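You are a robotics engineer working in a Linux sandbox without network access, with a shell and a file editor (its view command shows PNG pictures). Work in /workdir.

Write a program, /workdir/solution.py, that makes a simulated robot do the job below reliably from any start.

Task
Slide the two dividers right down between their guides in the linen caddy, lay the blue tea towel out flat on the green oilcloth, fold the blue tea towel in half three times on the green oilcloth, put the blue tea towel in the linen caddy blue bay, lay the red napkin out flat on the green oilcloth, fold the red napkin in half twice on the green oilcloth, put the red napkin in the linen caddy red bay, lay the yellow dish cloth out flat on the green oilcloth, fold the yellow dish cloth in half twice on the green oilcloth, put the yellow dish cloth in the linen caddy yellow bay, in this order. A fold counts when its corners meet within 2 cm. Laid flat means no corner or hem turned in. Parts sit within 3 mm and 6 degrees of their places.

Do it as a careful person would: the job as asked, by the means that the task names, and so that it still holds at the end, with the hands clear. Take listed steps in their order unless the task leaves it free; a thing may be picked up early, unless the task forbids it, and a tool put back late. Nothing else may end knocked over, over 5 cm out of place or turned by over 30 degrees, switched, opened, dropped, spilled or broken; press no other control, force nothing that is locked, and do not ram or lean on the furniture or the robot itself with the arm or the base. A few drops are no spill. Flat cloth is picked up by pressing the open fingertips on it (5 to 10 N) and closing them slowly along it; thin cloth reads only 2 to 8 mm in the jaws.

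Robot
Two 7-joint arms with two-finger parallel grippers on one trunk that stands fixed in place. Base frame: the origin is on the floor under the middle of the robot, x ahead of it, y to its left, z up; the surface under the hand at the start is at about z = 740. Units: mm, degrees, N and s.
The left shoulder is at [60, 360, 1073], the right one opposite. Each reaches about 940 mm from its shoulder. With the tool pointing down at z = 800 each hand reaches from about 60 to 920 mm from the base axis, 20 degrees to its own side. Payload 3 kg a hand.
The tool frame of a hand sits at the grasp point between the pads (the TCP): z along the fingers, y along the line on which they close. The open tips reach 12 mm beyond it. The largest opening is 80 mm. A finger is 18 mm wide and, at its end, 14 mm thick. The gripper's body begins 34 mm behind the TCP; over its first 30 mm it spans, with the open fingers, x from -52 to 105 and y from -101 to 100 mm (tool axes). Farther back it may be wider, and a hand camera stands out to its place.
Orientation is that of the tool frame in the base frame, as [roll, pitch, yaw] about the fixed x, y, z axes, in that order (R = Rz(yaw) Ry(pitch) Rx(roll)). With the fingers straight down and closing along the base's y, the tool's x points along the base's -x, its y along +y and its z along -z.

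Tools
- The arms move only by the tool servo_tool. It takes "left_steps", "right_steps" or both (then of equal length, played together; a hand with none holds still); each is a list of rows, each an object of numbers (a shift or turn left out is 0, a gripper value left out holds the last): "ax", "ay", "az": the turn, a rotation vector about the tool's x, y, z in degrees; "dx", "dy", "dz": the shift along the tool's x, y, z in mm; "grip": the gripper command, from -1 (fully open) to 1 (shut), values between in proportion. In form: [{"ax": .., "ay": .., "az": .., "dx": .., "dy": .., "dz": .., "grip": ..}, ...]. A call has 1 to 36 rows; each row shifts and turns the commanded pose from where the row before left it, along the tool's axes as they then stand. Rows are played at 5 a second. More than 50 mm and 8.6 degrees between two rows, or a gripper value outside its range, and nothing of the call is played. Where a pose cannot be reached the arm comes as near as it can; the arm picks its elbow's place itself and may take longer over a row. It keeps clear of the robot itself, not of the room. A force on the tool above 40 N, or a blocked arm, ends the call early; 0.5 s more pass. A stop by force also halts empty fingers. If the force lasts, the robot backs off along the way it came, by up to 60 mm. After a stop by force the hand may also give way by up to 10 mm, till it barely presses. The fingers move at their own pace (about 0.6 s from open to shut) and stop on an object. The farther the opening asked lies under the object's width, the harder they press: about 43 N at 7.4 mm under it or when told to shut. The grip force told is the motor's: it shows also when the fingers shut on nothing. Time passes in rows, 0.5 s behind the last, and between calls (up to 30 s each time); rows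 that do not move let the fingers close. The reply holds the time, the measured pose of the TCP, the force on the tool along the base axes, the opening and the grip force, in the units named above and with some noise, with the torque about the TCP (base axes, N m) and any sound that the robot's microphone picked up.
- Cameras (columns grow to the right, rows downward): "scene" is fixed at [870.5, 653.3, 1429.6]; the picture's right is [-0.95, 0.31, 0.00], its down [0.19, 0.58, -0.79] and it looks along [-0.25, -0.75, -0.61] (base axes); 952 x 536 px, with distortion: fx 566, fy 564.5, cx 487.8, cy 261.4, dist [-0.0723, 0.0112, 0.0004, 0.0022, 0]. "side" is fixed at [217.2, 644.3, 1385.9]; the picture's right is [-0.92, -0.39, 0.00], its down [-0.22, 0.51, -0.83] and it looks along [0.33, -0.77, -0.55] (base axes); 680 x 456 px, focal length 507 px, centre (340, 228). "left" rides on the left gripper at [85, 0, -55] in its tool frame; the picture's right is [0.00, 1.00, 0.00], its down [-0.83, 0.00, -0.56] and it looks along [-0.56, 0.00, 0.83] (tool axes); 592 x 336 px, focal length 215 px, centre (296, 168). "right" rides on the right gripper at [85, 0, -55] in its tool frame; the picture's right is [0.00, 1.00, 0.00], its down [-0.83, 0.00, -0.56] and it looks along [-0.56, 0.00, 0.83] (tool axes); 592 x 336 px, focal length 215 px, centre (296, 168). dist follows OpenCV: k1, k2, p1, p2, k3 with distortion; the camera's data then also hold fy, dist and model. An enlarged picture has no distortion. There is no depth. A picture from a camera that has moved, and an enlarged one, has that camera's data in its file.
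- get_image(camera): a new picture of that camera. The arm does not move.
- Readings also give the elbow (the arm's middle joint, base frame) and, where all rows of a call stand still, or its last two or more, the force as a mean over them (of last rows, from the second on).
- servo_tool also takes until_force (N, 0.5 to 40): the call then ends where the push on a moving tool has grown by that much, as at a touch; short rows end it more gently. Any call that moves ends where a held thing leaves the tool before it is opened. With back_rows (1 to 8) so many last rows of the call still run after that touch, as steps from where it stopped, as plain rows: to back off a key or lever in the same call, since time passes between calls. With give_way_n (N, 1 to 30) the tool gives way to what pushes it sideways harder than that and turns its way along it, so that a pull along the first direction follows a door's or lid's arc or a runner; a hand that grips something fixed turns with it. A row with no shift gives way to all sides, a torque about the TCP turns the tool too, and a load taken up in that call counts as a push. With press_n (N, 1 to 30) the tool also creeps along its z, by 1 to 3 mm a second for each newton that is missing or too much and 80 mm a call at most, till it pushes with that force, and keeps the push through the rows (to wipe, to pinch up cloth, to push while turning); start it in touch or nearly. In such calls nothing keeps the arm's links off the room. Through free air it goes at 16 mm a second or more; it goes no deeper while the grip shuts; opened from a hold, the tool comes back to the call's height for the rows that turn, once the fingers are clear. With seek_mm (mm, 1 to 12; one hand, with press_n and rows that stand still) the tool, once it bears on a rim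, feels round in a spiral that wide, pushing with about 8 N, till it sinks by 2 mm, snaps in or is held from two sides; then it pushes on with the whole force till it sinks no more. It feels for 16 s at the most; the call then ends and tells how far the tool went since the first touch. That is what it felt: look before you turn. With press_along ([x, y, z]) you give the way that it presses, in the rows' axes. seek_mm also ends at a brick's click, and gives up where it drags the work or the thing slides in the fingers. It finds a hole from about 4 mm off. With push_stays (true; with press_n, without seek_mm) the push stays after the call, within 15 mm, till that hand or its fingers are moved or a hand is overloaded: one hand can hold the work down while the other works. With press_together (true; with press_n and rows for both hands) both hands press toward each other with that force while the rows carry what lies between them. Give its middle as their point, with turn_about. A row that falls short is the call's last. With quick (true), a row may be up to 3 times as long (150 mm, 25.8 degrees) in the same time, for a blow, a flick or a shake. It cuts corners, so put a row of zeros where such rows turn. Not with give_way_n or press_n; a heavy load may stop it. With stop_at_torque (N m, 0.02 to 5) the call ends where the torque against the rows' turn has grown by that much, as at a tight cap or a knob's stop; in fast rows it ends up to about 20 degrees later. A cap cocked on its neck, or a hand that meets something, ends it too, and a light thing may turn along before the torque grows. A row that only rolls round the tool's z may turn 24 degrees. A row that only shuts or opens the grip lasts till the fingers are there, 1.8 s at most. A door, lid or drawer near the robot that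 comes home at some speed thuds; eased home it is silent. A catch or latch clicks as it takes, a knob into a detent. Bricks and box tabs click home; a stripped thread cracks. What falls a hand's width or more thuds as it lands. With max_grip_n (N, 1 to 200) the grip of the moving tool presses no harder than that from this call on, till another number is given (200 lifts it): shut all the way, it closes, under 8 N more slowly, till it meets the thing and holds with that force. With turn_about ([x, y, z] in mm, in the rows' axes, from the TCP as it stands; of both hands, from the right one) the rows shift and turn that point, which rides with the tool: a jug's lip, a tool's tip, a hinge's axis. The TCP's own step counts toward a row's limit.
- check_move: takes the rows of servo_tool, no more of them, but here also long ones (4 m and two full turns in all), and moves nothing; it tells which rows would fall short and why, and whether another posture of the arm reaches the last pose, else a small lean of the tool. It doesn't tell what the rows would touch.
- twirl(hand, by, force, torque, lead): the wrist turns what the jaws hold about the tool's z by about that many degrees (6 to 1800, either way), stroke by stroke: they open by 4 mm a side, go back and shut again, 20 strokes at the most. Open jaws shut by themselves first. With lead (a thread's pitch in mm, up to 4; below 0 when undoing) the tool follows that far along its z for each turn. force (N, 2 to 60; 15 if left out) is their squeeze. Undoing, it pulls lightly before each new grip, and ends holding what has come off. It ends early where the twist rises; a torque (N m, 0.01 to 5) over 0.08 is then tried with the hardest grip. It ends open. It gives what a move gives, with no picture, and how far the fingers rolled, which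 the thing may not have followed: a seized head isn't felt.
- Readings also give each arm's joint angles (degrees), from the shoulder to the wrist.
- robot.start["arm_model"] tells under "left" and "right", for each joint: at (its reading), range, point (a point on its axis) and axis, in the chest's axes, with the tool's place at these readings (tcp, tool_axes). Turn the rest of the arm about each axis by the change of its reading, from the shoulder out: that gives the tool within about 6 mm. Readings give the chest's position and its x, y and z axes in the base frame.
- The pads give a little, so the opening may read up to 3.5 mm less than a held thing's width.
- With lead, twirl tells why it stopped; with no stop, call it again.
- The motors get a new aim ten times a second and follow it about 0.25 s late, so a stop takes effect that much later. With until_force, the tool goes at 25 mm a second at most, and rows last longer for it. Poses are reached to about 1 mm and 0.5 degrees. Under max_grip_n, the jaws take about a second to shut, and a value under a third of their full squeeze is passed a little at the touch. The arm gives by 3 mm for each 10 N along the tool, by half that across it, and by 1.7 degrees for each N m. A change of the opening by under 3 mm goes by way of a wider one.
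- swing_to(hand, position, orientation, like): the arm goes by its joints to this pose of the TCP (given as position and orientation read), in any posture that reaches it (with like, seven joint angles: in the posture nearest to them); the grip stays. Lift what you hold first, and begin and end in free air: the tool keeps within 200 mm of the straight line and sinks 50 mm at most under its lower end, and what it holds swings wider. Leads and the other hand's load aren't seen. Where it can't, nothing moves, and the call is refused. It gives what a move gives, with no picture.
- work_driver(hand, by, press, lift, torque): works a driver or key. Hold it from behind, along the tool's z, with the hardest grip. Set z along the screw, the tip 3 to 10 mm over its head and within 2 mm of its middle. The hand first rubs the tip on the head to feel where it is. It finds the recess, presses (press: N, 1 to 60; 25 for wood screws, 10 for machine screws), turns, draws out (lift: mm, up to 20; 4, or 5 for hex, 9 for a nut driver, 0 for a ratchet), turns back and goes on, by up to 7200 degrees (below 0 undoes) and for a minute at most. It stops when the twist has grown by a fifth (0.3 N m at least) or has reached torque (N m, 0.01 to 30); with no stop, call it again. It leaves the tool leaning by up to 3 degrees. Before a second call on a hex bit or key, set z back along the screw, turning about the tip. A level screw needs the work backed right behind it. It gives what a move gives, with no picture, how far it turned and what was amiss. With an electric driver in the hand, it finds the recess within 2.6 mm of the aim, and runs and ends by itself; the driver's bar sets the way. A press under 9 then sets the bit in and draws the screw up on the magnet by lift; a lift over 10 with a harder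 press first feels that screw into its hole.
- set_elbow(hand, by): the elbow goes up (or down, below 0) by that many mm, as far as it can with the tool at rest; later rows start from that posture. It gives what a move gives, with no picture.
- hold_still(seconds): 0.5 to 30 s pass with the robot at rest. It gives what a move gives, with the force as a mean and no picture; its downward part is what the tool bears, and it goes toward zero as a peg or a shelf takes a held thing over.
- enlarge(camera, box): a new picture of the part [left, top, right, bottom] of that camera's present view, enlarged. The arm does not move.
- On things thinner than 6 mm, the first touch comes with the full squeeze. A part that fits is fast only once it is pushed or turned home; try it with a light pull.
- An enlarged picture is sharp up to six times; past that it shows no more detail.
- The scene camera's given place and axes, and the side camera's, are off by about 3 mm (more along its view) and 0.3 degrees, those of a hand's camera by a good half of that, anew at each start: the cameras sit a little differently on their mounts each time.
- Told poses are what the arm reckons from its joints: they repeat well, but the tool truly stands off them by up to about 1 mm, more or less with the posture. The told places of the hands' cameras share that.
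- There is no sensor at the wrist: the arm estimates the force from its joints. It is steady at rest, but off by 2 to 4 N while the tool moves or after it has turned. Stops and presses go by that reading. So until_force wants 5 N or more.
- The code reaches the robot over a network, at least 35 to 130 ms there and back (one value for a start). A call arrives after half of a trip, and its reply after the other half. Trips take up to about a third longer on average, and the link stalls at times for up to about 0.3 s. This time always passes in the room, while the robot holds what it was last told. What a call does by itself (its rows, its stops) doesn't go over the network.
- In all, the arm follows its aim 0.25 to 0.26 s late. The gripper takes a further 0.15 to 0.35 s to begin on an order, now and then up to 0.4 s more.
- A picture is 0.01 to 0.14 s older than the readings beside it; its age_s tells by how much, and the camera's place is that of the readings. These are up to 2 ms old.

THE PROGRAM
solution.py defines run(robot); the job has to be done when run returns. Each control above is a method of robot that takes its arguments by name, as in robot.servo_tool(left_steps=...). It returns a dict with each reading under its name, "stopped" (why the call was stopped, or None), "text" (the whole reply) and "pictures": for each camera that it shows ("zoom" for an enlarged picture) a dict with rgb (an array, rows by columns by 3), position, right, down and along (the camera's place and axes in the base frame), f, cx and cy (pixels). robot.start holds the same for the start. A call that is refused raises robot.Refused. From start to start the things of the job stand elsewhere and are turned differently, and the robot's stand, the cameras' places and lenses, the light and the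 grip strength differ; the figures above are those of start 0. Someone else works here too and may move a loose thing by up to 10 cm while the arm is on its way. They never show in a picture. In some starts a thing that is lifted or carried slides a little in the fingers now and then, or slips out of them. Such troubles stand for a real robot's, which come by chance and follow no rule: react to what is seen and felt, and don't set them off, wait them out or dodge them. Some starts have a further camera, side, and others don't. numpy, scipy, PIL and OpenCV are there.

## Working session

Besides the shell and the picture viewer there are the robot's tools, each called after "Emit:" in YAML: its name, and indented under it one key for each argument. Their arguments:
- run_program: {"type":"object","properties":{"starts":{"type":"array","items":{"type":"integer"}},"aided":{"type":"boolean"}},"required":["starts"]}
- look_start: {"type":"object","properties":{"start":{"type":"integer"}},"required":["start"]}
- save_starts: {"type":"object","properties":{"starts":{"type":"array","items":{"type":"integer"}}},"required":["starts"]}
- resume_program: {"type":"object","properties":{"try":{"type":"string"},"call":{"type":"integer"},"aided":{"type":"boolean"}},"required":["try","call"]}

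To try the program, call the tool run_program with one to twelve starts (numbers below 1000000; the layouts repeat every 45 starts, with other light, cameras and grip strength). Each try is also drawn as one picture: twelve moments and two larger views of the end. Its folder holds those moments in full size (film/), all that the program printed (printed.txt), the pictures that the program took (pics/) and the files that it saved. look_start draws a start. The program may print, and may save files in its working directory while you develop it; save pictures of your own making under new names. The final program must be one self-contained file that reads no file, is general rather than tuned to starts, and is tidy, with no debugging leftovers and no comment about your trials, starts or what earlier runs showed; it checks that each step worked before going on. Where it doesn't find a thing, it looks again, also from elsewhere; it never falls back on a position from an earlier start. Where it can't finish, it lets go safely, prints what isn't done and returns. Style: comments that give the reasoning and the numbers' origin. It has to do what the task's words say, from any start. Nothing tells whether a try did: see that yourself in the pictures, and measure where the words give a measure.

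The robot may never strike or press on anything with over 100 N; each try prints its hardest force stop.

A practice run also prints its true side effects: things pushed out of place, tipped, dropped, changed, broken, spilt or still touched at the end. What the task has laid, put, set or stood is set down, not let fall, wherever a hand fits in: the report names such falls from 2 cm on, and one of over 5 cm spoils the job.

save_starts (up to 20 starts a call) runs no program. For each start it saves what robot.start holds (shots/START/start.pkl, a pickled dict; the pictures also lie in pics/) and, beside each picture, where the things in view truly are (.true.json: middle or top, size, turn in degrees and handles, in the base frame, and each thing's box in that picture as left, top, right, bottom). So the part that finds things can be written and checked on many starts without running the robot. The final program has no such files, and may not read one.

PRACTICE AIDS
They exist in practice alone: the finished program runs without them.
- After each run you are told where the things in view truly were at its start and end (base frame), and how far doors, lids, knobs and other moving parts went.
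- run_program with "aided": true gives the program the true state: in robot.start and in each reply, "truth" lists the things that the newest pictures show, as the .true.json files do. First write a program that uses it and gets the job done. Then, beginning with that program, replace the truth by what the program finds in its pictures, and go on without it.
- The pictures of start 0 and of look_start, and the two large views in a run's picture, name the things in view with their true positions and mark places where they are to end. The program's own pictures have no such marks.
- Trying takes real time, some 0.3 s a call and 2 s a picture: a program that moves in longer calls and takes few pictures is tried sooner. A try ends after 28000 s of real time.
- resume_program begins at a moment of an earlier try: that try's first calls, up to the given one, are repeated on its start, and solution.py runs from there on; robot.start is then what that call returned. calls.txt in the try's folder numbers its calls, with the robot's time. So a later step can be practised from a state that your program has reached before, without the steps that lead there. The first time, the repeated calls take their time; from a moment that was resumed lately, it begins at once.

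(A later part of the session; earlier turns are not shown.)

```bash
cd /workdir && cat src/30_vision.py src/40_shape.py
```

```text
# ---------------------------------------------------------------------------------------------
# Pictures, and plans of the table made from them
# ---------------------------------------------------------------------------------------------

BLACK = np.float32([24, 22, 28])            # the cameras' raised black level, taken off before ratios


class Picture:
    """One picture with its camera; maps between pixels and the base frame."""

    def __init__(self, data, on_hand=True):
        self.rgb = data.get("rgb")
        self.position = np.asarray(data["position"], float)
        self.axes = np.array([data["right"], data["down"], data["along"]], float)
        self.focal = vec(data["f"], data.get("fy", data["f"]))
        self.centre = vec(data["cx"], data["cy"])
        self.distortion = data.get("dist")
        self.on_hand = on_hand

    def slopes(self, points):
        local = (np.asarray(points) - self.position) @ self.axes.T
        return local[..., :2] / np.maximum(local[..., 2:], 1e-3)

    def pixels(self, points):
        slopes = self.slopes(points)
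        if self.distortion is not None:
            k1, k2, p1, p2, k3 = self.distortion
            x, y = np.moveaxis(np.clip(slopes, -1.5, 1.5), -1, 0)
            r = x * x + y * y
            gain = 1 + r * (k1 + r * (k2 + r * k3))
            slopes = np.stack([x * gain + 2 * p1 * x * y + p2 * (r + 2 * x * x),
                               y * gain + 2 * p2 * x * y + p1 * (r + 2 * y * y)], -1)
        return slopes * self.focal + self.centre

    def on_level(self, pixels, z):
        """The places at that height which these pixels of an undistorted picture show."""
        rays = np.c_[(pixels - self.centre) / self.focal, np.ones(len(pixels))] @ self.axes
        return self.position[:2] + rays[:, :2] * (z - self.position[2]) / np.minimum(rays[:, 2:], -0.05)

    def silhouette(self, corners):
        """The pixels that a convex body with these corners covers."""
        outline = cv2.convexHull(np.int32(np.clip(self.pixels(corners) - 0.5, -1e4, 1e4) * 16))
        return cv2.fillConvexPoly(np.zeros(self.rgb.shape[:2], np.uint8), outline, 1, shift=4) > 0

    def sample(self, points):
        """The colours at a 2-D array of points, and which of them are in view."""
        spots = np.clip(self.pixels(points) - 0.5, -1e4, 1e4).astype(np.float32)
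        height, width = self.rgb.shape[:2]
        seen = (spots >= 1).all(-1) & (spots <= (width - 2, height - 2)).all(-1)
        if self.on_hand:
            # The open fingers stand in the lower part of a hand's picture, on both sides.
            across, below = np.moveaxis(self.slopes(points), -1, 0)
            seen &= (below < 0.25) | (np.abs(across) < 0.33)
        colours = cv2.remap(self.rgb.astype(np.float32), spots, None, cv2.INTER_LINEAR,
                            borderMode=cv2.BORDER_REPLICATE)
        return colours, seen


def block(middle, half, yaw=0.0, pitch=0.0, roll=0.0):
    """The corners of a box."""
    corners = np.array(list(itertools.product((-1, 1), repeat=3))) * half
    return middle + Rotation.from_euler("ZYX", (yaw, pitch, roll), degrees=True).apply(corners)


def hand_camera(stance):
    """The camera of a hand that stands so, by its given seat, without a picture."""
    right, down, along = np.array([[0, 1, 0], [-0.829, 0, -0.559], [-0.559, 0, 0.829]]) @ stance.axes.T
    return Picture(dict(position=stance.carry(CAMERA_SEAT), right=right, down=down, along=along,
                        f=215.0, cx=296.0, cy=168.0))


def viewpoint(xy, height, yaw=0.0, pitch=23.0):
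    """The stance that puts a hand's camera so high over a place. At a pitch of 23 degrees the
    picture's part that is free of the fingers reaches equally far ahead and behind."""
    stance = Stance(at(xy, TABLE + height), yaw, -pitch * toward(yaw))
    return stance.moved(-stance.axes @ CAMERA_SEAT)


class Grid:
    """A raster over the table: rows run along x, columns along y."""

    def __init__(self, centre, half, cell=1.0):
        self.cell = cell
        self.origin = np.asarray(centre[:2], float) - half
        self.shape = tuple(int(round(2 * h / cell)) + 1 for h in half)
        self.xy = self.origin + cell * np.moveaxis(np.indices(self.shape), 0, -1)

    def points(self, z):
        return np.dstack([self.xy, np.full(self.shape, float(z))])

    def corners(self, z):
        return self.points(z)[[0, 0, -1, -1], [0, -1, -1, 0]]

    def cells(self, xy):
        return (np.asarray(xy) - self.origin) / self.cell

    def read(self, raster, xy):
        index = np.moveaxis(self.cells(xy), -1, 0)
        return ndimage.map_coordinates(raster, index.reshape(2, -1), order=1, mode="nearest",
                                       output=float).reshape(index.shape[1:])

    def outline(self, mask):
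        """The longest outer contour of a mask, anticlockwise seen from above."""
        contours, _ = cv2.findContours(mask.astype(np.uint8), cv2.RETR_EXTERNAL, cv2.CHAIN_APPROX_NONE)
        ring = self.origin + self.cell * max(contours, key=cv2.contourArea)[:, 0, ::-1]
        return ring if cv2.contourArea(ring.astype(np.float32), True) > 0 else ring[::-1]


def tint(colours):
    """log(red / green) and log(blue / green): these hold under shadow and exposure."""
    logs = np.log(np.maximum(colours - BLACK, 4.0))
    return logs[..., [0, 2]] - logs[..., 1:2]


def disc(radius):
    return cv2.getStructuringElement(cv2.MORPH_ELLIPSE, (2 * radius + 1, 2 * radius + 1))


def opened(mask, radius):
    return cv2.morphologyEx(mask.astype(np.uint8), cv2.MORPH_OPEN, disc(radius)) > 0


def closed(mask, radius):
    return cv2.morphologyEx(mask.astype(np.uint8), cv2.MORPH_CLOSE, disc(radius)) > 0


def grown(mask, radius):
    return cv2.dilate(mask.astype(np.uint8), disc(radius)) > 0


def largest(mask):
    """The largest connected part of a mask, with its holes filled."""
    labels, count = ndimage.label(mask)
    if count == 0:
        return mask
    return ndimage.binary_fill_holes(labels == 1 + np.argmax(np.bincount(labels.ravel())[1:]))


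# ---------------------------------------------------------------------------------------------
# What the outline of a cloth tells
# ---------------------------------------------------------------------------------------------

# ways: the directions of its two edges, away from it; runs: how far each stays straight;
# blunt: how far the outline stays behind the point where those edges would meet.
Vertex = namedtuple("Vertex", "xy angle ways runs blunt index")


def evenly(ring):
    """A closed outline, lightly smoothed, with a point at every millimetre."""
    ring = ndimage.gaussian_filter1d(ring, 1.2, axis=0, mode="wrap")
    ring = np.vstack([ring, ring[:1]])
    way = np.r_[0, np.cumsum(np.linalg.norm(np.diff(ring, axis=0), axis=1))]
    steps = np.arange(0, way[-1], 1.0)
    return np.stack([np.interp(steps, way, ring[:, 0]), np.interp(steps, way, ring[:, 1])], -1)


def line_through(points):
    """The middle of the points and their direction, from the first toward the last."""
    middle = points.mean(0)
    way = np.linalg.svd(points - middle, full_matrices=False)[2][0]
    return middle, way * np.sign(way @ (points[-1] - points[0]) + 1e-9)


def straight_run(points):
    """How many of the points keep close to their chord; a hem waves by 2 to 3 mm."""
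    for count in range(16, len(points), 4):
        chord = unit(points[count] - points[0])
        if np.abs((points[:count] - points[0]) @ left_of(chord)).max() > 2.5 + 0.012 * count:
            return count - 4
    return len(points)


def vertices_of(ring):
    """The convex corners of an anticlockwise outline."""
    ahead, behind = np.roll(ring, -16, 0) - ring, ring - np.roll(ring, 16, 0)
    turn = wrap(np.degrees(np.arctan2(*ahead.T[::-1]) - np.arctan2(*behind.T[::-1])))
    found = []
    for index in np.flatnonzero((turn > 28) & (turn == ndimage.maximum_filter1d(turn, 33, mode="wrap"))):
        lines, runs = [], []
        for sense in (1, -1):
            points = ring[(index + sense * np.arange(6, min(520, len(ring) // 2))) % len(ring)]
            run = straight_run(points)
            lines.append(line_through(points[:int(np.clip(run - 6, 12, 70))]))
            runs.append(run + 3)
        (p, u), (q, v) = lines
        angle = math.degrees(math.acos(np.clip(u @ v, -1, 1)))
        meet = p + u * ((q - p) @ left_of(v)) / (u @ left_of(v)) if 25 < angle < 165 else ring[index]
        blunt = np.linalg.norm(ring[np.arange(index - 12, index + 13) % len(ring)] - meet, axis=1).min()
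        found.append(Vertex(meet if blunt < 6 else ring[index], angle, (u, v), runs, blunt, index))
    return found


def inward(vertex):
    """The bisector, into the cloth; the first edge runs anticlockwise, with the cloth on its left."""
    return toward(heading(vertex.ways[0]) + vertex.angle / 2)


def squareness(vertex):
    """From 0 to 1: how much this looks like one of the cloth's own corners, lying free."""
    return float(np.clip(1.6 - abs(vertex.angle - 90) / 9, 0, 1) * np.clip(2.0 - vertex.blunt / 4, 0, 1)
                 * np.clip((min(vertex.runs) - 12) / 36, 0, 1))


# A place to pinch: a point of the outline, the way from it into the cloth, by how many degrees
# the jaws may close off that way, how far in the outer finger's face is set, and their opening.
Hold = namedtuple("Hold", "xy inward slack tail jaws")
JAWS = 44.0                                 # a narrower pinch misses, a wider one leaves a longer crease
TAIL = 12.0                                 # nearly all of the outer finger's tip is on the cloth
# Two places to spread a cloth by; hem: the length of the side whose ends they are, if they are.
Pair = namedtuple("Pair", "worth holds hem")


def tip_hold(vertex):
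    return Hold(vertex.xy, inward(vertex), 60, TAIL, JAWS)


def hem_hold(ring, vertex, edge, way, along=13.0):
    """Across an edge that leaves a vertex by `way`; a whole finger's width lies on the cloth."""
    point = ring[np.linalg.norm(ring - vertex.xy - way * along, axis=1).argmin()]
    return Hold(point, left_of(way) * (1, -1)[edge], 20, TAIL, JAWS)


def pairs_of(ring, vertices, cloth, last_holds):
    """The pairs worth trying. Hung from two neighbouring corners, a cloth falls open. Hung from a
    corner and any other point, it lies folded once, along a line through that corner, and one of
    that corner's hems then shows in full in the outline, with a right angle at its other end.
    So the best bet is a straight edge as long as a side that ends in a right angle. The edge
    between the last holds is a fold, and what trailed farthest behind them is a corner."""
    behind = {v.index: 0.0 for v in vertices}
    if len(last_holds) == 2:
        depths = [abs((v.xy - last_holds[0]) @ left_of(unit(last_holds[1] - last_holds[0]))) for v in vertices]
        behind = {v.index: depth / max(max(depths), 100.0) for v, depth in zip(vertices, depths)}
    pairs = []
    for u, v in itertools.permutations(vertices, 2):
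        length, way = dist(u.xy, v.xy), unit(v.xy - u.xy)
        if length < 170:
            continue
        stretch = ring[np.arange(u.index + 30, u.index + max((v.index - u.index) % len(ring) - 30, 31)) % len(ring)]
        straight = np.clip(2.0 - np.abs((stretch - u.xy) @ left_of(way)).max() / (8 + 0.03 * length), 0, 1)
        side = cloth.width if length < 1.05 * cloth.width else cloth.length
        square = sorted([squareness(u) * (u.ways[0] @ way > 0.95), squareness(v) * (v.ways[1] @ way < -0.95)])
        trailing = max(behind[u.index], behind[v.index])
        stale = len(last_holds) == 2 and trailing < 0.3
        if straight > 0 and length < 1.05 * side and not stale:
            whole = length > 0.84 * side
            sure = min(1.0, 0.2 + 0.55 * square[1] + 0.15 * square[0] + 0.4 * trailing ** 2) * straight
            gain = (1.0 if whole else 0.85 * length / side) * (1.0 if side == cloth.length else 0.8)
            holds = [hem_hold(ring, end, edge, sense * way) if end.angle > 72 and whole else tip_hold(end)
                     for edge, (end, sense) in enumerate(((u, 1), (v, -1)))]
            pairs.append(Pair(0.3 + 0.7 * sure * gain, holds, side if whole else None))
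        if u.index < v.index:
            # Held by opposite corners, a square lies doubled with no corner free to take.
            doubles = cloth.length == cloth.width and length > 1.25 * cloth.width
            worth = 0.2 + 0.08 * (squareness(u) + squareness(v)) + 0.2 * length / cloth.length + 0.1 * trailing
            pairs.append(Pair(worth - 0.2 * doubles - 0.3 * stale, [tip_hold(u), tip_hold(v)], None))
    for u, v in itertools.permutations(vertices, 2):
        for edge in (0, 1):
            if squareness(u) > 0.4 and u.runs[edge] > 85 and dist(u.xy, v.xy) > 1.15 * cloth.width:
                pairs.append(Pair(0.48 + 0.05 * squareness(v), [hem_hold(ring, u, edge, u.ways[edge], 70), tip_hold(v)], None))
    return pairs


FAR, LEFT, NEAR, RIGHT = range(4)


class Frame:
    """The four straight sides that an outline would have without its dents. Corner k lies
    between the sides k - 1 and k; side 0 is the far one, then come left, near and right."""

    def __init__(self, ring):
        centre, size, angle = cv2.minAreaRect(ring.astype(np.float32))
        self.ring = ring
        self.normals, self.offsets = [], []
        for side in range(4):
            normal = toward(wrap(angle, 0, 90) + 90 * side)
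            depth, along = ((ring - centre) @ np.array([normal, left_of(normal)]).T).T
            chosen = (depth > 0.5 * depth.max()) & (np.abs(along) < 0.8 * along.max())
            slope, offset = 0.0, depth.max()
            for slack in (12, 6, 3, 3):
                if chosen.sum() > 12:
                    slope, offset = np.polyfit(along[chosen], depth[chosen], 1)
                chosen &= depth > offset + slope * along - slack
            self.normals.append(unit(normal - slope * left_of(normal)))
            self.offsets.append(self.normals[-1] @ (centre + offset * normal))
        self.corners = np.array([np.linalg.solve([self.normals[k - 1], self.normals[k]],
                                                 [self.offsets[k - 1], self.offsets[k]]) for k in range(4)])
        self.centre = self.corners.mean(0)
        self.lengths = np.linalg.norm(np.roll(self.corners, -1, 0) - self.corners, axis=1)

    def missing(self, points):
        """How far the outline stays inside these points of the frame."""
        contour = self.ring.astype(np.float32)
        return np.array([max(0.0, -cv2.pointPolygonTest(contour, tuple(map(float, p)), True)) for p in points])

    def along(self, side, shares):
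        first, second = self.corners[side], self.corners[(side + 1) % 4]
        return first + np.outer(shares, second - first)

    def dent(self, side):
        """The deepest dent in a side, away from its corners, and where it is."""
        points = self.along(side, np.linspace(0.15, 0.85, 15))
        depths = self.missing(points)
        return depths.max(), points[depths.argmax()]

    @property
    def skew(self):
        return abs(dist(*self.corners[::2]) - dist(*self.corners[1::2]))
```

```bash
cd /workdir && cat src/50_bench.py src/80_job.py dev/e20.py dev/bx.sh
```

```text
# ---------------------------------------------------------------------------------------------
# The table: where the oilcloth and the cloths are, and where the hands may go
# ---------------------------------------------------------------------------------------------

# Sizes as the cloths measure in a picture when they lie flat.
Cloth = namedtuple("Cloth", "name colour length width folds")
CLOTHS = (Cloth("blue tea towel", "blue", 414.0, 294.0, 3),
          Cloth("red napkin", "red", 291.0, 291.0, 2),
          Cloth("yellow dish cloth", "yellow", 255.0, 255.0, 2))

# A bay by its painted floor: the middle, the direction of the caddy's length, and its size that way.
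Bay = namedtuple("Bay", "centre way length")
PAINT_HALF, STRIP, RIM = 86.2, 18.0, 15.0   # half a paint's width; bare wood between paints and round them
# Where an upright divider stands, or is to stand; it runs along `yaw`.
Plate = namedtuple("Plate", "xy yaw")


def in_bay(bay, xy, margin=0.0):
    offsets = np.abs((xy - bay.centre) @ np.array([bay.way, left_of(bay.way)]).T)
    return (offsets < vec(bay.length / 2, PAINT_HALF) + margin).all(-1)


def green(tints):
    """Only the oilcloth has less red and less blue than green, in any light."""
    return (tints[..., 0] < -0.08) & (tints[..., 1] < -0.05)


def dyed(tints, on_green):
    """Which cloth each cell shows, by its tint against the oilcloth's. Wood reads about
    (0.42, 0), so on the bare table red and yellow have to stand out further."""
    red, blue = np.moveaxis(tints, -1, 0)
    return {"blue": (blue > 0.18) & (red < 0.36),
            "red": (red > np.where(on_green, 0.45, 0.7)) & (blue > -0.05),
            "yellow": (red > 0.2) & (red < 0.62) & (blue < np.where(on_green, 0.05, -0.15))}


def painted(tints):
    """Which bay's floor each cell shows. The caddy's wood reads about (0.55, -0.3), and the yellow
    paint (0.45, -0.58)."""
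    red, blue = np.moveaxis(tints, -1, 0)
    return {**dyed(tints, False), "yellow": (red > 0.25) & (blue < -0.87 * red)}


class Sight:
    """One cloth as it lies: its outline, where other cloths are, and how far each place is from
    anything else."""

    def __init__(self, grid, mask, views, others, barred):
        self.grid, self.mask, self.views, self.others = grid, mask, views, grid.xy[others]
        self.area = float(mask.sum()) * grid.cell ** 2
        self.ring = evenly(grid.outline(mask))
        self.vertices = vertices_of(self.ring)
        self.clearance = ndimage.distance_transform_edt(~(others | barred)) * grid.cell

    def parallax(self, corners):
        """By how much the cameras disagree on what is missing at these corners: by under 2.5 mm
        where the cloth lies down, by more where a corner stands up."""
        missing = []
        for view in self.views:
            frame = Frame(evenly(self.grid.outline(largest(view))))
            nearest = [np.linalg.norm(frame.corners - corner, axis=1).argmin() for corner in corners]
            missing.append(frame.missing(frame.corners[nearest]))
        D.opt['stands'] = np.ptp(missing, axis=0)                                           #DBG
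        return np.ptp(missing, axis=0)

    def room(self, points):
        return self.grid.read(self.clearance, np.atleast_2d(points)).min()


class Bench:
    CRUISE = TOUCH + 100.0                  # the hand's underside clears everything on the table
    HIGH_EDGE = TABLE + 58.0                # the dividers stand 52 mm over the table

    def __init__(self, robot):
        self.arms = Arms(robot)
        self.middle = self.half = None      # of the oilcloth
        self.table_edge = None              # the x at which the table begins
        self.bays = {}                      # by colour
        self.stand = None                   # the middle of the dividers' stand
        self.white = {}                     # the oilcloth's tint in each hand's camera

    def zoom(self, hand, points):
        """A picture from a hand's camera, enlarged to the part that holds these points, if any."""
        if points is None:
            return Picture(self.arms.call("get_image", camera=hand)["pictures"][hand])
        pixels = hand_camera(self.arms.stance(hand)).pixels(points)
        box = np.r_[np.clip(pixels.min(0), 0, (560, 316)), np.clip(pixels.max(0), (32, 20), (592, 336))]
        reply = self.arms.call("enlarge", camera=hand, box=[int(edge) for edge in box])
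        return Picture(reply["pictures"]["zoom"])

    def find_oilcloth(self):
        """Looks from high over the middle of the arms' reach, then again from over what it found."""
        guesses = [vec(520, 0), vec(520, -180), vec(660, 0), vec(400, 0), vec(520, 180)]
        for _ in range(8):
            guess = guesses.pop(0)
            self.arms.move({hand: eased_reach(hand, viewpoint(guess + (0, SIDE[hand] * 190), 490))
                            for hand in HANDS}, gap=80)
            grid = Grid(guess, (330, 460), 1.5)
            pictures = {hand: self.zoom(hand, grid.corners(TABLE)) for hand in HANDS}
            tints, mask = {}, np.zeros(grid.shape, bool)
            for hand, picture in pictures.items():
                colours, seen = picture.sample(grid.points(TABLE))
                tints[hand] = tint(cv2.GaussianBlur(colours, (0, 0), 1.0))
                tints[hand][~seen] = 0.0
                mask |= green(tints[hand])
            mask = opened(mask, 3)
            if mask.sum() * grid.cell ** 2 > 4e4:
                low, high = np.percentile(grid.xy[mask & largest(mask)], (0.5, 99.5), axis=0)
                middle, half = (low + high) / 2, (high - low) / 2 + 1.5
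                if abs(middle[0] - guess[0]) < 25 and abs(middle[1] - guess[1]) < 120:
                    self.middle, self.half = middle, half
                    self.white = {hand: np.median(t[mask & green(t)], axis=0) for hand, t in tints.items()}
                    # The table begins where the colour changes most in front of the oilcloth.
                    front = Grid(middle - (half[0] + 22, 0), (16, 180))
                    profile = np.median(pictures["right"].sample(front.points(TABLE))[0], axis=1)
                    self.table_edge = front.xy[np.abs(np.gradient(profile, axis=0)).sum(1).argmax(), 0, 0]
                    return
                guesses.insert(0, middle)
            if not guesses:
                break
        raise Trouble("the oilcloth was not found")

    def find_bays(self, colours=("blue", "yellow", "red")):
        """Finds empty bays by their paint, from above."""
        beside = self.middle - (0, self.half[1] + 120)
        guesses = [beside + shift for shift in ((60, 0), (60, 70), (-40, 0), (170, 0))]
        if self.bays:
            guesses.insert(0, np.mean([self.bays[colour].centre for colour in colours], axis=0))
        for _ in range(8):
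            guess = guesses.pop(0)
            self.arms.move({"right": eased_reach("right", viewpoint(guess, 300, 90))})
            self.arms.raise_elbow("right")
            grid = Grid(guess, (340, 150))
            picture = self.zoom("right", grid.corners(FLOOR))
            snap('k', picture.rgb)                                                          #DBG
            samples, seen = picture.sample(grid.points(FLOOR))
            masks = painted(tint(cv2.GaussianBlur(samples, (0, 0), 1.0)) - self.white["right"])
            seen &= (np.abs(grid.xy - self.middle) > self.half).any(-1) & (grid.xy[..., 0] > self.table_edge)
            found, sound = {}, 0
            for colour in colours:
                mask = largest(opened(masks[colour] & seen, 8))
                if mask.sum() > 3000:
                    centre, size, angle = cv2.minAreaRect(grid.xy[mask].astype(np.float32))
                    way = toward(wrap(angle, 0, 90))
                    length, width = (np.ptp(grid.xy[mask] @ axis) for axis in (way, left_of(way)))
                    found[colour] = Bay(vec(*centre), way, length)
                    sound += abs(width - 2 * PAINT_HALF) < 12 and mask.sum() > 0.6 * length * width
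                    say('bay', colour, vec(*centre), round(heading(way), 2), round(length, 1), round(width, 1), round(mask.sum() / length / width, 2))   #DBG
            if found:
                middle = np.mean([bay.centre for bay in found.values()], axis=0)
                if sound == len(colours) and dist(middle, guess) < 50:
                    if len(colours) == 1:
                        shift = middle - self.bays[colours[0]].centre
                        self.bays = each(self.bays, lambda bay: bay._replace(centre=bay.centre + shift))
                    self.bays.update(found)
                    return
                if dist(middle, guess) > 20:
                    guesses.insert(0, middle)
            if not guesses:
                break
        raise Trouble("the caddy was not found")

    def slots(self):
        """The dividers' places, between the bays, the nearer one first."""
        bays = sorted(self.bays.values(), key=lambda bay: bay.centre[0])
        way = unit(bays[-1].centre - bays[0].centre)
        return [Plate((a.centre + b.centre + way * (a.length - b.length) / 2) / 2, heading(way) + 90)
                for a, b in zip(bays, bays[1:])]

    def in_caddy(self, xy, margin=0.0):
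        return np.any([in_bay(bay, xy, RIM + margin) for bay in self.bays.values()], axis=0)

    @property
    def caddy_edge(self):
        """The y at which the caddy begins."""
        return max(bay.centre[1] + abs(bay.way[1]) * bay.length / 2 for bay in self.bays.values()) + PAINT_HALF + RIM + 1

    def lookout(self, hand):
        """Where a hand waits, with all of the oilcloth in its camera's view."""
        return eased_reach(hand, viewpoint(self.middle + (0, SIDE[hand] * 190), 450))

    def aside(self, hand):
        """Where a hand leaves the whole oilcloth to the other; the right one has a wall beside it."""
        return viewpoint(self.middle + (-30, 380 if hand == "left" else -320), 480)

    def withdraw(self):
        """Both hands rise, open and go to their lookouts; if they hinder each other, they part first."""
        for attempt in range(4):
            now = self.arms.stances()
            apart = unit(now["left"].xy - now["right"].xy) * 25.0 * attempt
            legs = [{hand: eased_reach(hand, stance.moved(SIDE[hand] * apart).level(max(stance.spot[2], self.CRUISE)))
                     for hand, stance in now.items()}]
            goal = {hand: self.lookout(hand) for hand in HANDS}
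            if attempt:
                legs += [{hand: goal[hand]} for hand in (HANDS if attempt % 2 else HANDS[::-1])]
            if all(dist(now[hand].spot, goal[hand].spot) < 5 and self.arms.gap(hand) > 75 for hand in HANDS):
                break
            try:
                tracks = self.arms.route([(leg, 550.0) for leg in legs + [goal]])
                low = [any(track[row].spot[2] < self.CRUISE - 1 for track in tracks.values())
                       for row in range(len(tracks["left"]))]
                self.arms.follow(tracks, np.where(low, max(map(self.arms.gap, HANDS)), 80).clip(0, 80))
                break
            except Trouble as trouble:
                say('WITHDRAW', trouble)                                                    #DBG
                if attempt == 3:
                    raise trouble
        for hand in HANDS:
            self.arms.raise_elbow(hand)

    def see(self, cloth, hands=HANDS, centre=None, height=TABLE + 2.0):
        """The cloth as these hands' cameras see it from where they are, or None. What stands up
        from the table is seen displaced, each camera its own way; only what all see is kept."""
        grid = Grid(self.middle if centre is None else centre, (250, 290))
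        offset = grid.xy - self.middle
        on_green = (np.abs(offset) < self.half - 3).all(-1)
        # The table ends 15 mm before the oilcloth; the stand's corners lie 67 mm from its middle.
        barred = (grid.xy[..., 1] < self.caddy_edge) | (offset[..., 0] < -self.half[0] - 22)
        near_stand = np.linalg.norm(grid.xy - self.stand, axis=-1) < 67
        views, others = [], np.zeros(grid.shape, bool)
        plans = []                                                                          #DBG
        for hand in hands:
            colours, seen = self.zoom(hand, grid.corners(TABLE)).sample(grid.points(height))
            plans.append(colours.clip(0, 255).astype(np.uint8))                             #DBG
            masks = dyed(tint(cv2.GaussianBlur(colours, (0, 0), 0.8)) - self.white[hand], on_green & ~near_stand)
            views.append(closed(opened(masks.pop(cloth.colour) & seen & ~barred, 1), 2))
            for mask in masks.values():
                others |= opened(mask & seen, 3)
        mine = largest(np.all(views, axis=0))
        if mine.sum() < 0.06 * cloth.length * cloth.width:
            return None
        sight = Sight(grid, mine, views, others & ~(grown(mine, 6) | barred | near_stand), barred | near_stand)
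        dbg_sight(self, cloth, sight, plans)                                                #DBG
        return sight

    def look(self, cloth):
        self.withdraw()
        return self.see(cloth)

    def astray_in_caddy(self, cloth):
        """Where the cloth shows in and round the caddy, apart from its own bay, whose paint has its colour."""
        bay = self.bays[cloth.colour]
        self.arms.move({"right": eased_reach("right", viewpoint(bay.centre + (0, 10), 340, 90))}, gap=80)
        self.arms.raise_elbow("right")
        grid = Grid(bay.centre + (0, 20), (230, 150))
        picture = self.zoom("right", grid.corners(FLOOR + 40))
        snap('b', picture.rgb)                                                              #DBG
        colours, seen = picture.sample(grid.points(FLOOR + 40))
        seen &= (grid.xy[..., 0] > self.table_edge + 25) & ~in_bay(bay, grid.xy, 6)
        return grid, opened(painted(tint(cv2.GaussianBlur(colours, (0, 0), 1.0)) - self.white["right"])[cloth.colour] & seen, 4)

    def floor_under(self, points):
        """How low the body of a hand may come at these points."""
        over_caddy = (points[:, 1] < self.caddy_edge + 8) & (points[:, 0] > self.table_edge + 20)
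        return np.where(over_caddy, self.HIGH_EDGE, TABLE + 18)

    def fits(self, hand, stance):
        """In reach, with the hand's body clear of the table and of the caddy."""
        rim = stance.carry(HAND_RIM)
        return reaches(hand, stance) and (rim[:, 2] > self.floor_under(rim)).all()



# ---------------------------------------------------------------------------------------------
# The job
# ---------------------------------------------------------------------------------------------

def put_away(bench, cloth, attempts=8):
    """Lays one cloth flat, folds it and stows it; whatever spoils a fold starts it over."""
    spreader, folder = Spreader(bench), Folder(bench)
    for _ in range(attempts):
        sight = spreader.lay_flat(cloth, ROUNDS)
        rec('flat', name=cloth.colour)                                                      #DBG
        folded = False
        try:
            folder.fold(cloth, sight)
            folded = True
            for _ in range(3):
                bench.find_bays([cloth.colour])
                sight = bench.look(cloth)
                if sight and folder.stow(cloth, sight):
                    return
        except Trouble as trouble:
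            say('REDO', trouble); rec('redo', name=cloth.colour, why=str(trouble), opt=D.opt)   #DBG
            folder.let_go(cloth)
            if folded:
                spreader.rescue(cloth)
    raise Trouble(f"the {cloth.name} could not be folded neatly")
def stash(b,sp,cloth):
    a=b.arms; b.withdraw(); s=b.see(cloth)
    if s is None: return
    c=s.grid.xy[s.mask].mean(0); a.move({'left':b.aside('left')}); s=Stance(at(c,760)); g={'right':Grasp(s,80,0,0)}; sp.approach(g,80); sp.close(g,80,8)
    q=b.bays[cloth.colour][0]; E=lambda z:{'right':eased_reach('right',Stance(at(q,z)))}; a.move({'right':s.level(1080)},E(1080),E(850)); a.grip(['right'],[80])
def main(robot):
    b=Bench(robot); sp=Spreader(b); D.truth=robot.start.get('truth'); b.find_oilcloth(); say('oil',b.middle,b.half,b.white)
    b.arms.move({'left':b.aside('left')}); b.find_bays(); Fitter(b).fit_both(); say('DONE dividers')
    for cloth in CLOTHS:
        try:
            if D.t>TMAX: break
            put_away(b,cloth,ATT)
        except Exception as e:
            say('GIVEUP',e if isinstance(e,Trouble) else traceback.format_exc()); rec('giveup',name=cloth.colour,why=str(e),opt=D.opt)
            try: sp.let_go(cloth); stash(b,sp,cloth)
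            except Trouble as e: say('STASH',e); sp.let_go(cloth)
    b.withdraw()
TMAX=900; D.cut=1050; ROUNDS=24; ATT=2
def run(robot):
    try: main(robot)
    except Cut: say('CUT')
    except Exception: say(traceback.format_exc())
#!/bin/bash
cd /workdir; cat src/10_head.py dev/dbg.py src/[2-8]*.py "$@" > solution.py; python3 -m py_compile solution.py; date
```

```bash
cd /workdir && cat src/60_spread.py
```

```text
# ---------------------------------------------------------------------------------------------
# Laying a cloth out flat
# ---------------------------------------------------------------------------------------------

class Spreader(Pincher):
    """Cloth is always trailed toward the outer finger. The other way, it would turn over about
    the pinch, and the held hem would end rolled in."""

    def __init__(self, bench):
        super().__init__(bench)
        self.chance = np.random.default_rng(0)      # varies the choice when one keeps failing
        self.last_holds = []

    # ----- with one hand

    def drape(self, cloth, sight, hands=HANDS, noise=0.2):
        """Lifts the cloth by one tip and trails it across the oilcloth: that draws it out, with a
        corner at the trailing end, and gives two hands room to work."""
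        choices = []
        for vertex, hand in itertools.product(sight.vertices, hands):
            # Off the oilcloth, only the side of a heap that faces it is known to be free.
            beyond = max(0.0, vertex.xy[1] - max(sight.ring[:, 1].mean() + 30, self.bench.middle[1] + self.bench.half[1]))
            for grasp in self.grasps(hand, tip_hold(vertex), sight)[:1]:
                worth = 2 * squareness(vertex) - vertex.angle / 90 - 0.3 * grasp.cost - beyond / 5
                choices.append((worth + self.chance.normal(0, noise), hand, grasp))
        if not choices or max(choice[0] for choice in choices) < -4:
            depth = ndimage.distance_transform_edt(sight.mask)
            inside = sight.grid.xy[np.unravel_index(depth.argmax(), depth.shape)]
            choices = [(-grasp.cost, hand, grasp) for hand in hands for angle in (0, 90)
                       for grasp in self.grasps(hand, Hold(inside, toward(angle), 40, -25, 50), sight)[:1]]
        if not choices:
            raise Trouble(f"the {cloth.name} is out of reach")
        _, hand, grasp = max(choices, key=lambda choice: choice[0])
        dbg_draw({hand: grasp}, 'drape')                                                    #DBG
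        self.arms.move({OTHER[hand]: self.bench.aside(OTHER[hand])}, speed=550)
        self.trail(cloth, hand, self.pinch({hand: grasp}))
        self.last_holds = []

    # ----- with two hands

    @staticmethod
    def hanging_yaws(stances):
        """The yaws that keep both holds untwisted once the hands are abreast, as far as the hands'
        bodies allow, and how many degrees are left over."""
        twist = wrap(90 - heading(stances["left"].xy - stances["right"].xy))
        wanted = {hand: SIDE[hand] * (stance.yaw + twist) for hand, stance in stances.items()}
        least = 45 if dist(stances["left"].xy, stances["right"].xy) > 240 else 70
        yaws = {hand: float(np.clip(yaw, -180 + least, -least)) for hand, yaw in wanted.items()}
        return ({hand: SIDE[hand] * yaws[hand] for hand in HANDS},
                sum(abs(yaws[hand] - wanted[hand]) for hand in HANDS))

    def workable(self, grasps):
        """Whether the arms stay apart on the way to these grasps, in them and on the way up."""
        down = each(grasps, lambda grasp: grasp.stance)
        shut = each(grasps, lambda grasp: grasp.stance.moved(inner_way(grasp.stance, grasp.sense) * grasp.jaws / 2))
        if min(room_between(down), room_between(shut)) < 24:
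            return False
        aloft = self.abreast(self.hanging_yaws(shut)[0], self.bench.middle[0], TOUCH + 300,
                             dist(shut["left"].xy, shut["right"].xy))
        ways = [{hand: self.bench.lookout(hand).blend(down[hand].level(self.bench.CRUISE), share) for hand in HANDS}
                for share in (0.5, 0.75)] + [self.wheeled(shut, aloft, share) for share in (0.33, 0.66, 1)]
        return min(map(room_between, ways)) > 14

    def choose(self, pairs, sight, noise):
        """The best pair that the hands can take, with their grasps, or None."""
        best, best_worth = None, 0.0
        ranked = sorted(((pair.worth + self.chance.normal(0, noise), pair) for pair in pairs), key=lambda p: -p[0])
        for worth, pair in ranked[:14]:
            if worth < best_worth:
                break
            choices = []
            for left, right in (pair.holds, pair.holds[::-1]):
                twist = abs(wrap(90 - heading(left.xy - right.xy)))
                if twist < 115:
                    for both in itertools.product(self.grasps("left", left, sight)[:7], self.grasps("right", right, sight)[:7]):
                        # Abreast, the hands face each other: their outer fingers must be on one side.
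                        if both[0].sense != both[1].sense:
                            grasps = dict(zip(HANDS, both))
                            wring = self.hanging_yaws(each(grasps, lambda grasp: grasp.stance))[1]
                            cost = both[0].cost + both[1].cost + twist / 60 + wring / 30 + 4 * bool(pair.hem and both[1].sense > 0)
                            choices.append((worth - 0.02 * cost, grasps))
            for worth, grasps in sorted(choices, key=lambda choice: -choice[0])[:14]:
                if worth > best_worth and self.workable(grasps):
                    best, best_worth = (pair, grasps), worth
        return best

    def spread(self, cloth, pair, grasps, turn_over, open_wide):
        """Lifts the cloth by two holds, pulls it taut and trails it onto the oilcloth."""
        middle, half = self.bench.middle, self.bench.half
        jaws = self.pinch(grasps)
        held = self.arms.stances()
        yaws = self.hanging_yaws(held)[0]
        way = grasps["right"].sense * (-1 if turn_over else 1)
        width = dist(held["left"].xy, held["right"].xy)
        taken = jaws + max(hold.tail for hold in pair.holds)

        def hanging_length():
            if pair.hem:
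                return cloth.length + cloth.width - pair.hem - taken
            # The wider the holds are apart, the nearer they are to a diagonal, and the less hangs.
            return float(np.clip(cloth.length + cloth.width - width - 2 * taken + 20, 0.72 * cloth.width, cloth.length))

        up = {hand: eased_reach(hand, stance.moved(UP * 110)) for hand, stance in held.items()}
        self.arms.glide(up, 0.8)
        top = TOUCH + hanging_length() + 45
        aloft = self.abreast(yaws, middle[0] + 20, top, width - 4)
        self.arms.trace(lambda share: self.wheeled(up, aloft, share), 1.8)
        # The hands part till the cloth pulls back, and no farther than the oilcloth has room for.
        widest = min(pair.hem - 20 if pair.hem else math.hypot(cloth.length, cloth.width), 2 * half[1] - 60)
        if widest > width:
            taut = self.abreast(yaws, middle[0] + 20, top, widest)
            self.arms.play(self.arms.route([(taut, 40)]), until_force=6)
        say('taut', [(self.arms.gap(h), self.arms.state[h + '_grasp_force']) for h in HANDS], round(dist(*[s.xy for s in self.arms.stances().values()])))   #DBG
        if not all(map(self.holding, HANDS)):
            raise Trouble("the cloth slipped out")
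        width = dist(*[stance.xy for stance in self.arms.stances().values()]) - 4
        length = hanging_length()
        top = TOUCH + length + 15
        over_edge = way < 0 and open_wide and pair.hem and not turn_over
        end_z = TOUCH + (30 if over_edge else 22)

        def placed(x, z):
            return self.leaning_back(lambda back: self.abreast(yaws, x, z, width, -back), 0)

        if way > 0:
            # The stand may reach 25 mm over the oilcloth's far edge.
            last = middle[0] + min(half[0] - 50 - taken - 25 * turn_over, (length - taken) / 2 + 5)
            legs = self.over_edge(lambda x, z, back: self.abreast(yaws, x, z, width, -back), top + 20, TOUCH + 36, min(length, 270), 0)
            self.arms.glide(legs[0][0], 1.6)
            self.arms.follow(self.arms.route(legs[1:] + [(placed(last, end_z), 150)]))
        else:
            # With no edge to draw it over, the hem meets the table at a shallow angle and is drawn on.
            last = max(middle[0] - 15 - (length - taken) / 2, middle[0] - half[0] + taken + 25 + 15 * turn_over)
            if over_edge:
                last = self.bench.table_edge + 5
            first = min(last + length + 55, middle[0] + half[0] + 10)
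            self.arms.glide(self.abreast(yaws, first, top, width), 1.3)
            self.arms.trace(lambda share: placed(first + (last - first) * share,
                                                 np.interp(share, (0, 0.22, 1), (top, top - 42, end_z))), 1.8)
        self.last_holds = [stance.xy for stance in self.arms.stances().values()]
        D.opt.update(way=way, edge=bool(over_edge), laid=own(cloth.name))                   #DBG
        if over_edge or turn_over:
            self.work_jaws(HANDS, 3, [30, 55, 55])
        else:
            self.undo(HANDS, jaws)

    # ----- sliding, which leaves no crease

    def drag(self, hands, span, shift, turn=0.0):
        """Presses shut fingers on the cloth with about 5 N, and shifts and turns it with them."""
        def touching(share, splay):
            moved = span._replace(centre=span.centre + shift * share, line=span.line + turn * share, splay=splay)
            return {hand: skimming(eased_reach(hand, facing(moved, TOUCH)[hand], 14), 0, LAYER) for hand in hands}

        splay = 0
        if len(hands) == 2:
            splay = next((splay for splay in range(0, 16, 3)
                          if min(room_between(touching(share, splay)) for share in (0, 0.5, 1)) > 10), 15)
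            self.swoop(touching(0, splay), 0)
        else:
            self.arms.move({OTHER[hands[0]]: self.bench.aside(OTHER[hands[0]])},
                           *[each(touching(0, 0), lambda stance: stance.moved(UP * rise)) for rise in (100, 25, 8)], speed=300, gap=0)
        shares = np.linspace(0, 1, 3 + int(max(np.linalg.norm(shift) / 24, abs(turn) / 8)))
        stations = [each(touching(share, splay), lambda stance: stance.moved(-UP * GIVE * 5)) for share in np.r_[0, shares]]
        self.arms.follow({hand: [station[hand] for station in stations] for hand in hands})
        self.last_holds = [span.centre + shift + turned(xy - span.centre, turn) for xy in self.last_holds]

    def draw_in(self, sight):
        """Slides a cloth that hangs over the table's edge back onto the oilcloth, by its far end."""
        inner = sight.grid.xy[ndimage.distance_transform_edt(sight.mask) > min(24, sight.area / 1000)]
        inner = inner[np.abs(inner[:, 1] - self.bench.middle[1]) < 135]
        if not len(inner):
            return False
        left, right = (inner[(inner @ (1, SIDE[hand] * 0.8)).argmax()] for hand in HANDS)
        both = left[1] - right[1] > max(150, 1.5 * abs(left[0] - right[0]))
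        far = inner[inner[:, 0].argmax()]
        span = Span((left + right) / 2, heading(left - right), dist(left, right), 0) if both else Span(far, 90, 0, 0)
        shift = vec(min(125, self.bench.middle[0] + self.bench.half[0] - 45 - sight.ring[:, 0].max()),
                    np.clip(self.bench.middle[1] - 5 - (sight.ring[:, 1].min() + sight.ring[:, 1].max()) / 2, -30, 30))
        if shift[0] < 30:
            return False
        dbg_draw(facing(span, TOUCH), 'in')                                                 #DBG
        self.drag(HANDS if both else ["left" if far[1] > 0 else "right"], span, shift)
        return True

    def wipe(self, frame, short):
        """Pushes the near hem over the table's edge. What was tucked under falls open there, and
        is stroked flat when the cloth is drawn back in."""
        out, inset = frame.normals[NEAR], 105.0
        span = Span(frame.along(NEAR, [0.5])[0] - out * inset, wrap(heading(out) - 90, 90), min(frame.lengths[NEAR] - 50, 250), 0)
        goal = vec(self.bench.table_edge + inset - 60 + np.clip(short, 0, 36) / 2, self.bench.middle[1] - 5)
        dbg_draw(facing(span, TOUCH), 'wipe')                                               #DBG
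        self.drag(HANDS, span, goal - span.centre, 90 - span.line)

    def rotate(self, frame, sense):
        """Turns a square cloth by a quarter, anticlockwise if `sense` is 1, from one diagonal to the other."""
        left, right = frame.corners[[1, 3] if sense > 0 else [2, 0]]
        span = Span(frame.centre, heading(left - right), 0.72 * dist(left, right), 0)
        dbg_draw(facing(span, TOUCH), 'rot')                                                #DBG
        self.drag(HANDS, span, self.bench.middle - (50, 10) - frame.centre, 90 + sense * 45 - span.line)

    # ----- smoothing

    def brush(self, sight, strokes):
        for start, end in sorted(strokes, key=lambda stroke: -stroke[1][1]):
            way, jaws = unit(end - start), min(dist(start, end), 76.0)
            choices = [(grasp.cost + 0.5 * (SIDE[hand] * (end[1] - self.bench.middle[1]) < 0), hand, grasp) for hand in HANDS
                       for grasp in self.grasps(hand, Hold(start - 14 * way, -way, 20, -jaws, jaws), sight)]
            if choices:
                _, hand, grasp = min(choices, key=lambda choice: choice[0])
                self.stroke(hand, start, grasp.stance, grasp.sense, jaws)

    @staticmethod
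    def flaws(cloth, frame):
        """The strokes that would lay down what is missing from the outline, with how much that is.
        A flap reaches as far in from its crease as the outline misses."""
        found = []
        for corner, missing in zip(frame.corners, frame.missing(frame.corners)):
            if missing > 8:
                way = unit(corner - frame.centre)
                found.append((missing, corner - way * (2 * missing + 14), corner + way * 4))
        wanted = (cloth.length, cloth.width) if frame.lengths[0] > frame.lengths[1] else (cloth.width, cloth.length)
        for side, normal in enumerate(frame.normals):
            depth, point = frame.dent(side)
            if depth > 10:
                found.append((depth, point - normal * (2 * depth + 14), point + normal * 4))
            # A side that is too short has a hem turned in, or standing, at one of its ends.
            short = wanted[side % 2] - frame.lengths[side]
            if short > 15:
                for end, way in zip(frame.along(side, (0, 1)), (-left_of(normal), left_of(normal))):
                    found.append((short, end - way * (short + 14) - normal * 16, end + way * (short + 4) - normal * 16))
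        return found

    @staticmethod
    def side_pairs(cloth, frame, last_holds):
        """For a cloth that lies nearly open: its sides, the soundest first."""
        missing = frame.missing(frame.corners)
        pairs = []
        for side, normal in enumerate(frame.normals):
            hem = min(cloth.length, cloth.width, key=lambda size: abs(size - frame.lengths[side]))
            if hem != cloth.length:
                continue
            ends = missing[[side, (side + 1) % 4]]
            holds = []
            for corner, gone, way in zip(frame.along(side, (0, 1)), ends, (left_of(normal), -left_of(normal))):
                point = corner + way * (13 + 1.3 * max(0.0, gone - 8))
                while frame.missing([point])[0] > 1 and dist(point, corner) < 150:
                    point = point - normal * 2
                holds.append(Hold(point, -normal, 0, TAIL, JAWS))
            worth = 1.3 + 0.1 * abs(normal[0]) - 0.008 * (ends.sum() + frame.dent(side)[0])
            # What the last pinches left is best mended by letting it hang from the opposite side.
            if last_holds:
                worth -= 0.2 * unit(np.mean(last_holds, axis=0) - frame.centre) @ normal
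            pairs.append(Pair(worth, holds, hem))
        return pairs

    def crimp(self, sight, corner, way):
        """A corner that was once turned over curls up again however often it is smoothed. So it is
        stroked out, bent the other way by a pinch, and opened. `way` leads into the cloth."""
        choices = [(grasp.cost + 0.5 * (SIDE[hand] * (corner[1] - self.bench.middle[1]) < 0), hand, grasp) for hand in HANDS
                   for grasp in self.grasps(hand, Hold(corner, way, 20, 9, JAWS), sight)]
        if choices:
            _, hand, grasp = min(choices, key=lambda choice: choice[0])
            dbg_draw({hand: grasp}, 'crimp')                                                #DBG
            stations = [{hand: eased_reach(hand, grasp.stance.moved(at(way * 44, rise)))} for rise in (100, 30, 4)]
            stations[0][OTHER[hand]] = self.bench.aside(OTHER[hand])
            self.arms.follow(self.arms.route(list(zip(stations + [{hand: grasp.stance.moved(UP * 3)}], (550, 350, 120, 80)))), JAWS)
            self.close({hand: grasp}, JAWS, 10)
            self.undo([hand], JAWS + 6)

    def mend(self, cloth, sight, frame, flaws, tried):
        """One step toward opening what is turned in, without lifting the cloth. Returns its name, or None."""
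        missing = frame.missing(frame.corners)
        standing = (sight.parallax(frame.corners) > 2.6) & (missing > 7.5)
        if tried[-1:] == ["wipe"]:
            standing[2:] |= missing[2:] > 8         # what is still turned in there lies on top
        if standing.any() and tried.count("crimp") < 3:
            for corner in frame.corners[standing]:
                self.crimp(sight, corner, unit(sum(-normal for normal in frame.normals if normal @ (corner - frame.centre) > 0)))
            return "crimp"
        under = (missing > 8) & ~standing
        short = [(cloth.length, cloth.width)[side % 2] - frame.lengths[side] for side in range(4)]
        held = [bool(self.last_holds) and unit(np.mean(self.last_holds, axis=0) - frame.centre) @ normal > 0.5
                for normal in frame.normals]
        hems = [frame.dent(side)[0] > 10 or max(short[side - 1], short[side - 3]) > 15 and not held[side - 2]
                for side in range(4)]
        if (hems[NEAR] or under[2:].any()) and tried[-1:] != ["wipe"] and tried.count("wipe") < 3:
            self.wipe(frame, max(short[LEFT], short[RIGHT]))
            return "wipe"
        if cloth.length == cloth.width and tried.count("rotate") < 3 and (under[:2].any() or hems[FAR] or hems[LEFT] or hems[RIGHT]):
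            self.rotate(frame, 1 if under[1] or hems[LEFT] else -1)
            return "rotate"
        if flaws and "brush" not in tried:
            dbg_draw({}, 'brush', flaws)                                                    #DBG
            self.brush(sight, [flaw[1:] for flaw in flaws])
            return "brush"
        return None

    def lay_flat(self, cloth, rounds=30):
        """Returns the sight of the cloth once it lies flat on the oilcloth."""
        tried, relaid, best_share, stuck, shoves = [], 0, 0.0, 0, 0
        self.last_holds = []
        for _ in range(rounds):
            try:
                sight = self.bench.look(cloth)
                if sight is None or (np.abs(sight.ring - self.bench.middle) > self.bench.half).any(-1).mean() > 0.5:
                    self.fetch(cloth)
                    continue
                if (sight.ring[:, 0] < self.bench.table_edge + 5).sum() > 30 and self.draw_in(sight):
                    continue
                if shoves < 5:
                    shoves += 1
                    if self.make_room(cloth, sight):
                        continue
                    shoves -= 1
                share = sight.area / (cloth.length * cloth.width)
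                stuck = 0 if share > min(best_share + 0.05, 0.75) else stuck + 1
                best_share = max(share, best_share)
                pairs = pairs_of(sight.ring, sight.vertices, cloth, self.last_holds)
                turn_over = False
                if share > 0.75:
                    frame = Frame(sight.ring)
                    flaws = self.flaws(cloth, frame)
                    lengthwise = cloth.length == cloth.width or frame.lengths[0] > frame.lengths[1]
                    worst = max([0.0] + [flaw[0] for flaw in flaws])
                    dbg_frame(frame, flaws)                                                 #DBG
                    if worst < 45 and lengthwise and share > 0.82:
                        step = self.mend(cloth, sight, frame, flaws, tried)
                        if step:
                            tried.append(step)
                            continue
                    if worst < 12 and lengthwise and frame.skew < 26 and share > 0.94:
                        dbg_draw({}, 'FLAT'); closeup(self.bench, sight, 'c')               #DBG
                        return sight
                    # What neither brushing nor trailing opens is tucked under; it has to come on top.
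                    relaid += bool(tried)
                    turn_over = relaid == 3
                    relaid %= 3
                    pairs = self.side_pairs(cloth, frame, self.last_holds) + [pair._replace(worth=pair.worth - 0.3) for pair in pairs]
                tried = []
                choice = self.choose(pairs, sight, 0.02 + 0.03 * stuck) if stuck < 4 and share > 0.28 or stuck == 1 else None
                if choice:
                    dbg_draw(choice[1], f"{'F' if turn_over else 'A' if choice[0].hem else 'D'}{choice[0].worth:.2f}")   #DBG
                    self.spread(cloth, *choice, turn_over, share > 0.58)
                else:
                    self.drape(cloth, sight, noise=0.2 + 0.2 * stuck)
                    best_share = 0.0
            except Trouble as trouble:
                say('TROUBLE', trouble); D.opt['trouble'] = str(trouble)[:60]               #DBG
                self.let_go(cloth)
                self.last_holds = []
        raise Trouble(f"the {cloth.name} could not be laid flat")

    def fetch(self, cloth):
        """Finds a cloth that lies beside the oilcloth, and drapes it over that."""
        middle, half = self.bench.middle, self.bench.half
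        places = [middle + offset for offset in ((40, half[1] + 90), (-90, half[1] + 160), (200, half[1] + 140), (half[0] + 60, 0))]
        for _ in range(8):
            place = places.pop(0)
            hand = "left" if place[1] > -60 else "right"
            self.arms.move({OTHER[hand]: self.bench.aside(OTHER[hand]), hand: eased_reach(hand, viewpoint(place, 450, 0, 20))}, gap=80)
            sight = self.bench.see(cloth, [hand], place, TABLE + 8)
            if sight and dist(sight.ring.mean(0), place) < 60:
                return self.drape(cloth, sight, [hand])
            if sight:
                places.insert(0, sight.ring.mean(0))
            if not places:
                break
        raise Trouble(f"the {cloth.name} was not found")


    def rescue(self, cloth):
        """Takes a cloth that has fallen into the caddy back to the oilcloth: by a part that shows in
        another bay, else from its own. The fingers keep clear of the dividers and walls."""
        for shift in (0, 40, -40, 0, 20):
            sight = self.bench.look(cloth)
            if sight and sight.area > 0.07 * cloth.length * cloth.width and sight.room(sight.ring.mean(0)) > 40:
                return
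            try:
                self.arms.move({"left": self.bench.aside("left")})
                grid, mask = self.bench.astray_in_caddy(cloth)
                depth = ndimage.distance_transform_edt(mask)
                depth *= np.any([in_bay(bay, grid.xy, vec(-18, -42)) for bay in self.bench.bays.values()], axis=0)
                place = (grid.xy[np.unravel_index(depth.argmax(), depth.shape)] if depth.max() > 12
                         else self.bench.bays[cloth.colour].centre + (0, shift))
                stance = eased_reach("right", Stance(at(place, FLOOR + 12)))
                self.arms.move({"right": eased_reach("right", stance.moved(UP * 110))}, {"right": stance.moved(UP * 55)}, gap=66)
                self.arms.feel("right", stance, 10)
                self.arms.grip(["right"], [50, 35, 20, 0, 0])
                say('rescue', place, depth.max(), self.arms.stance('right').spot, self.arms.gap('right'))   #DBG
                if self.holding("right"):
                    self.trail(cloth, "right", JAWS)
            except Trouble as trouble:
                say('RESCUE', trouble)                                                      #DBG
                self.let_go(cloth)
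```

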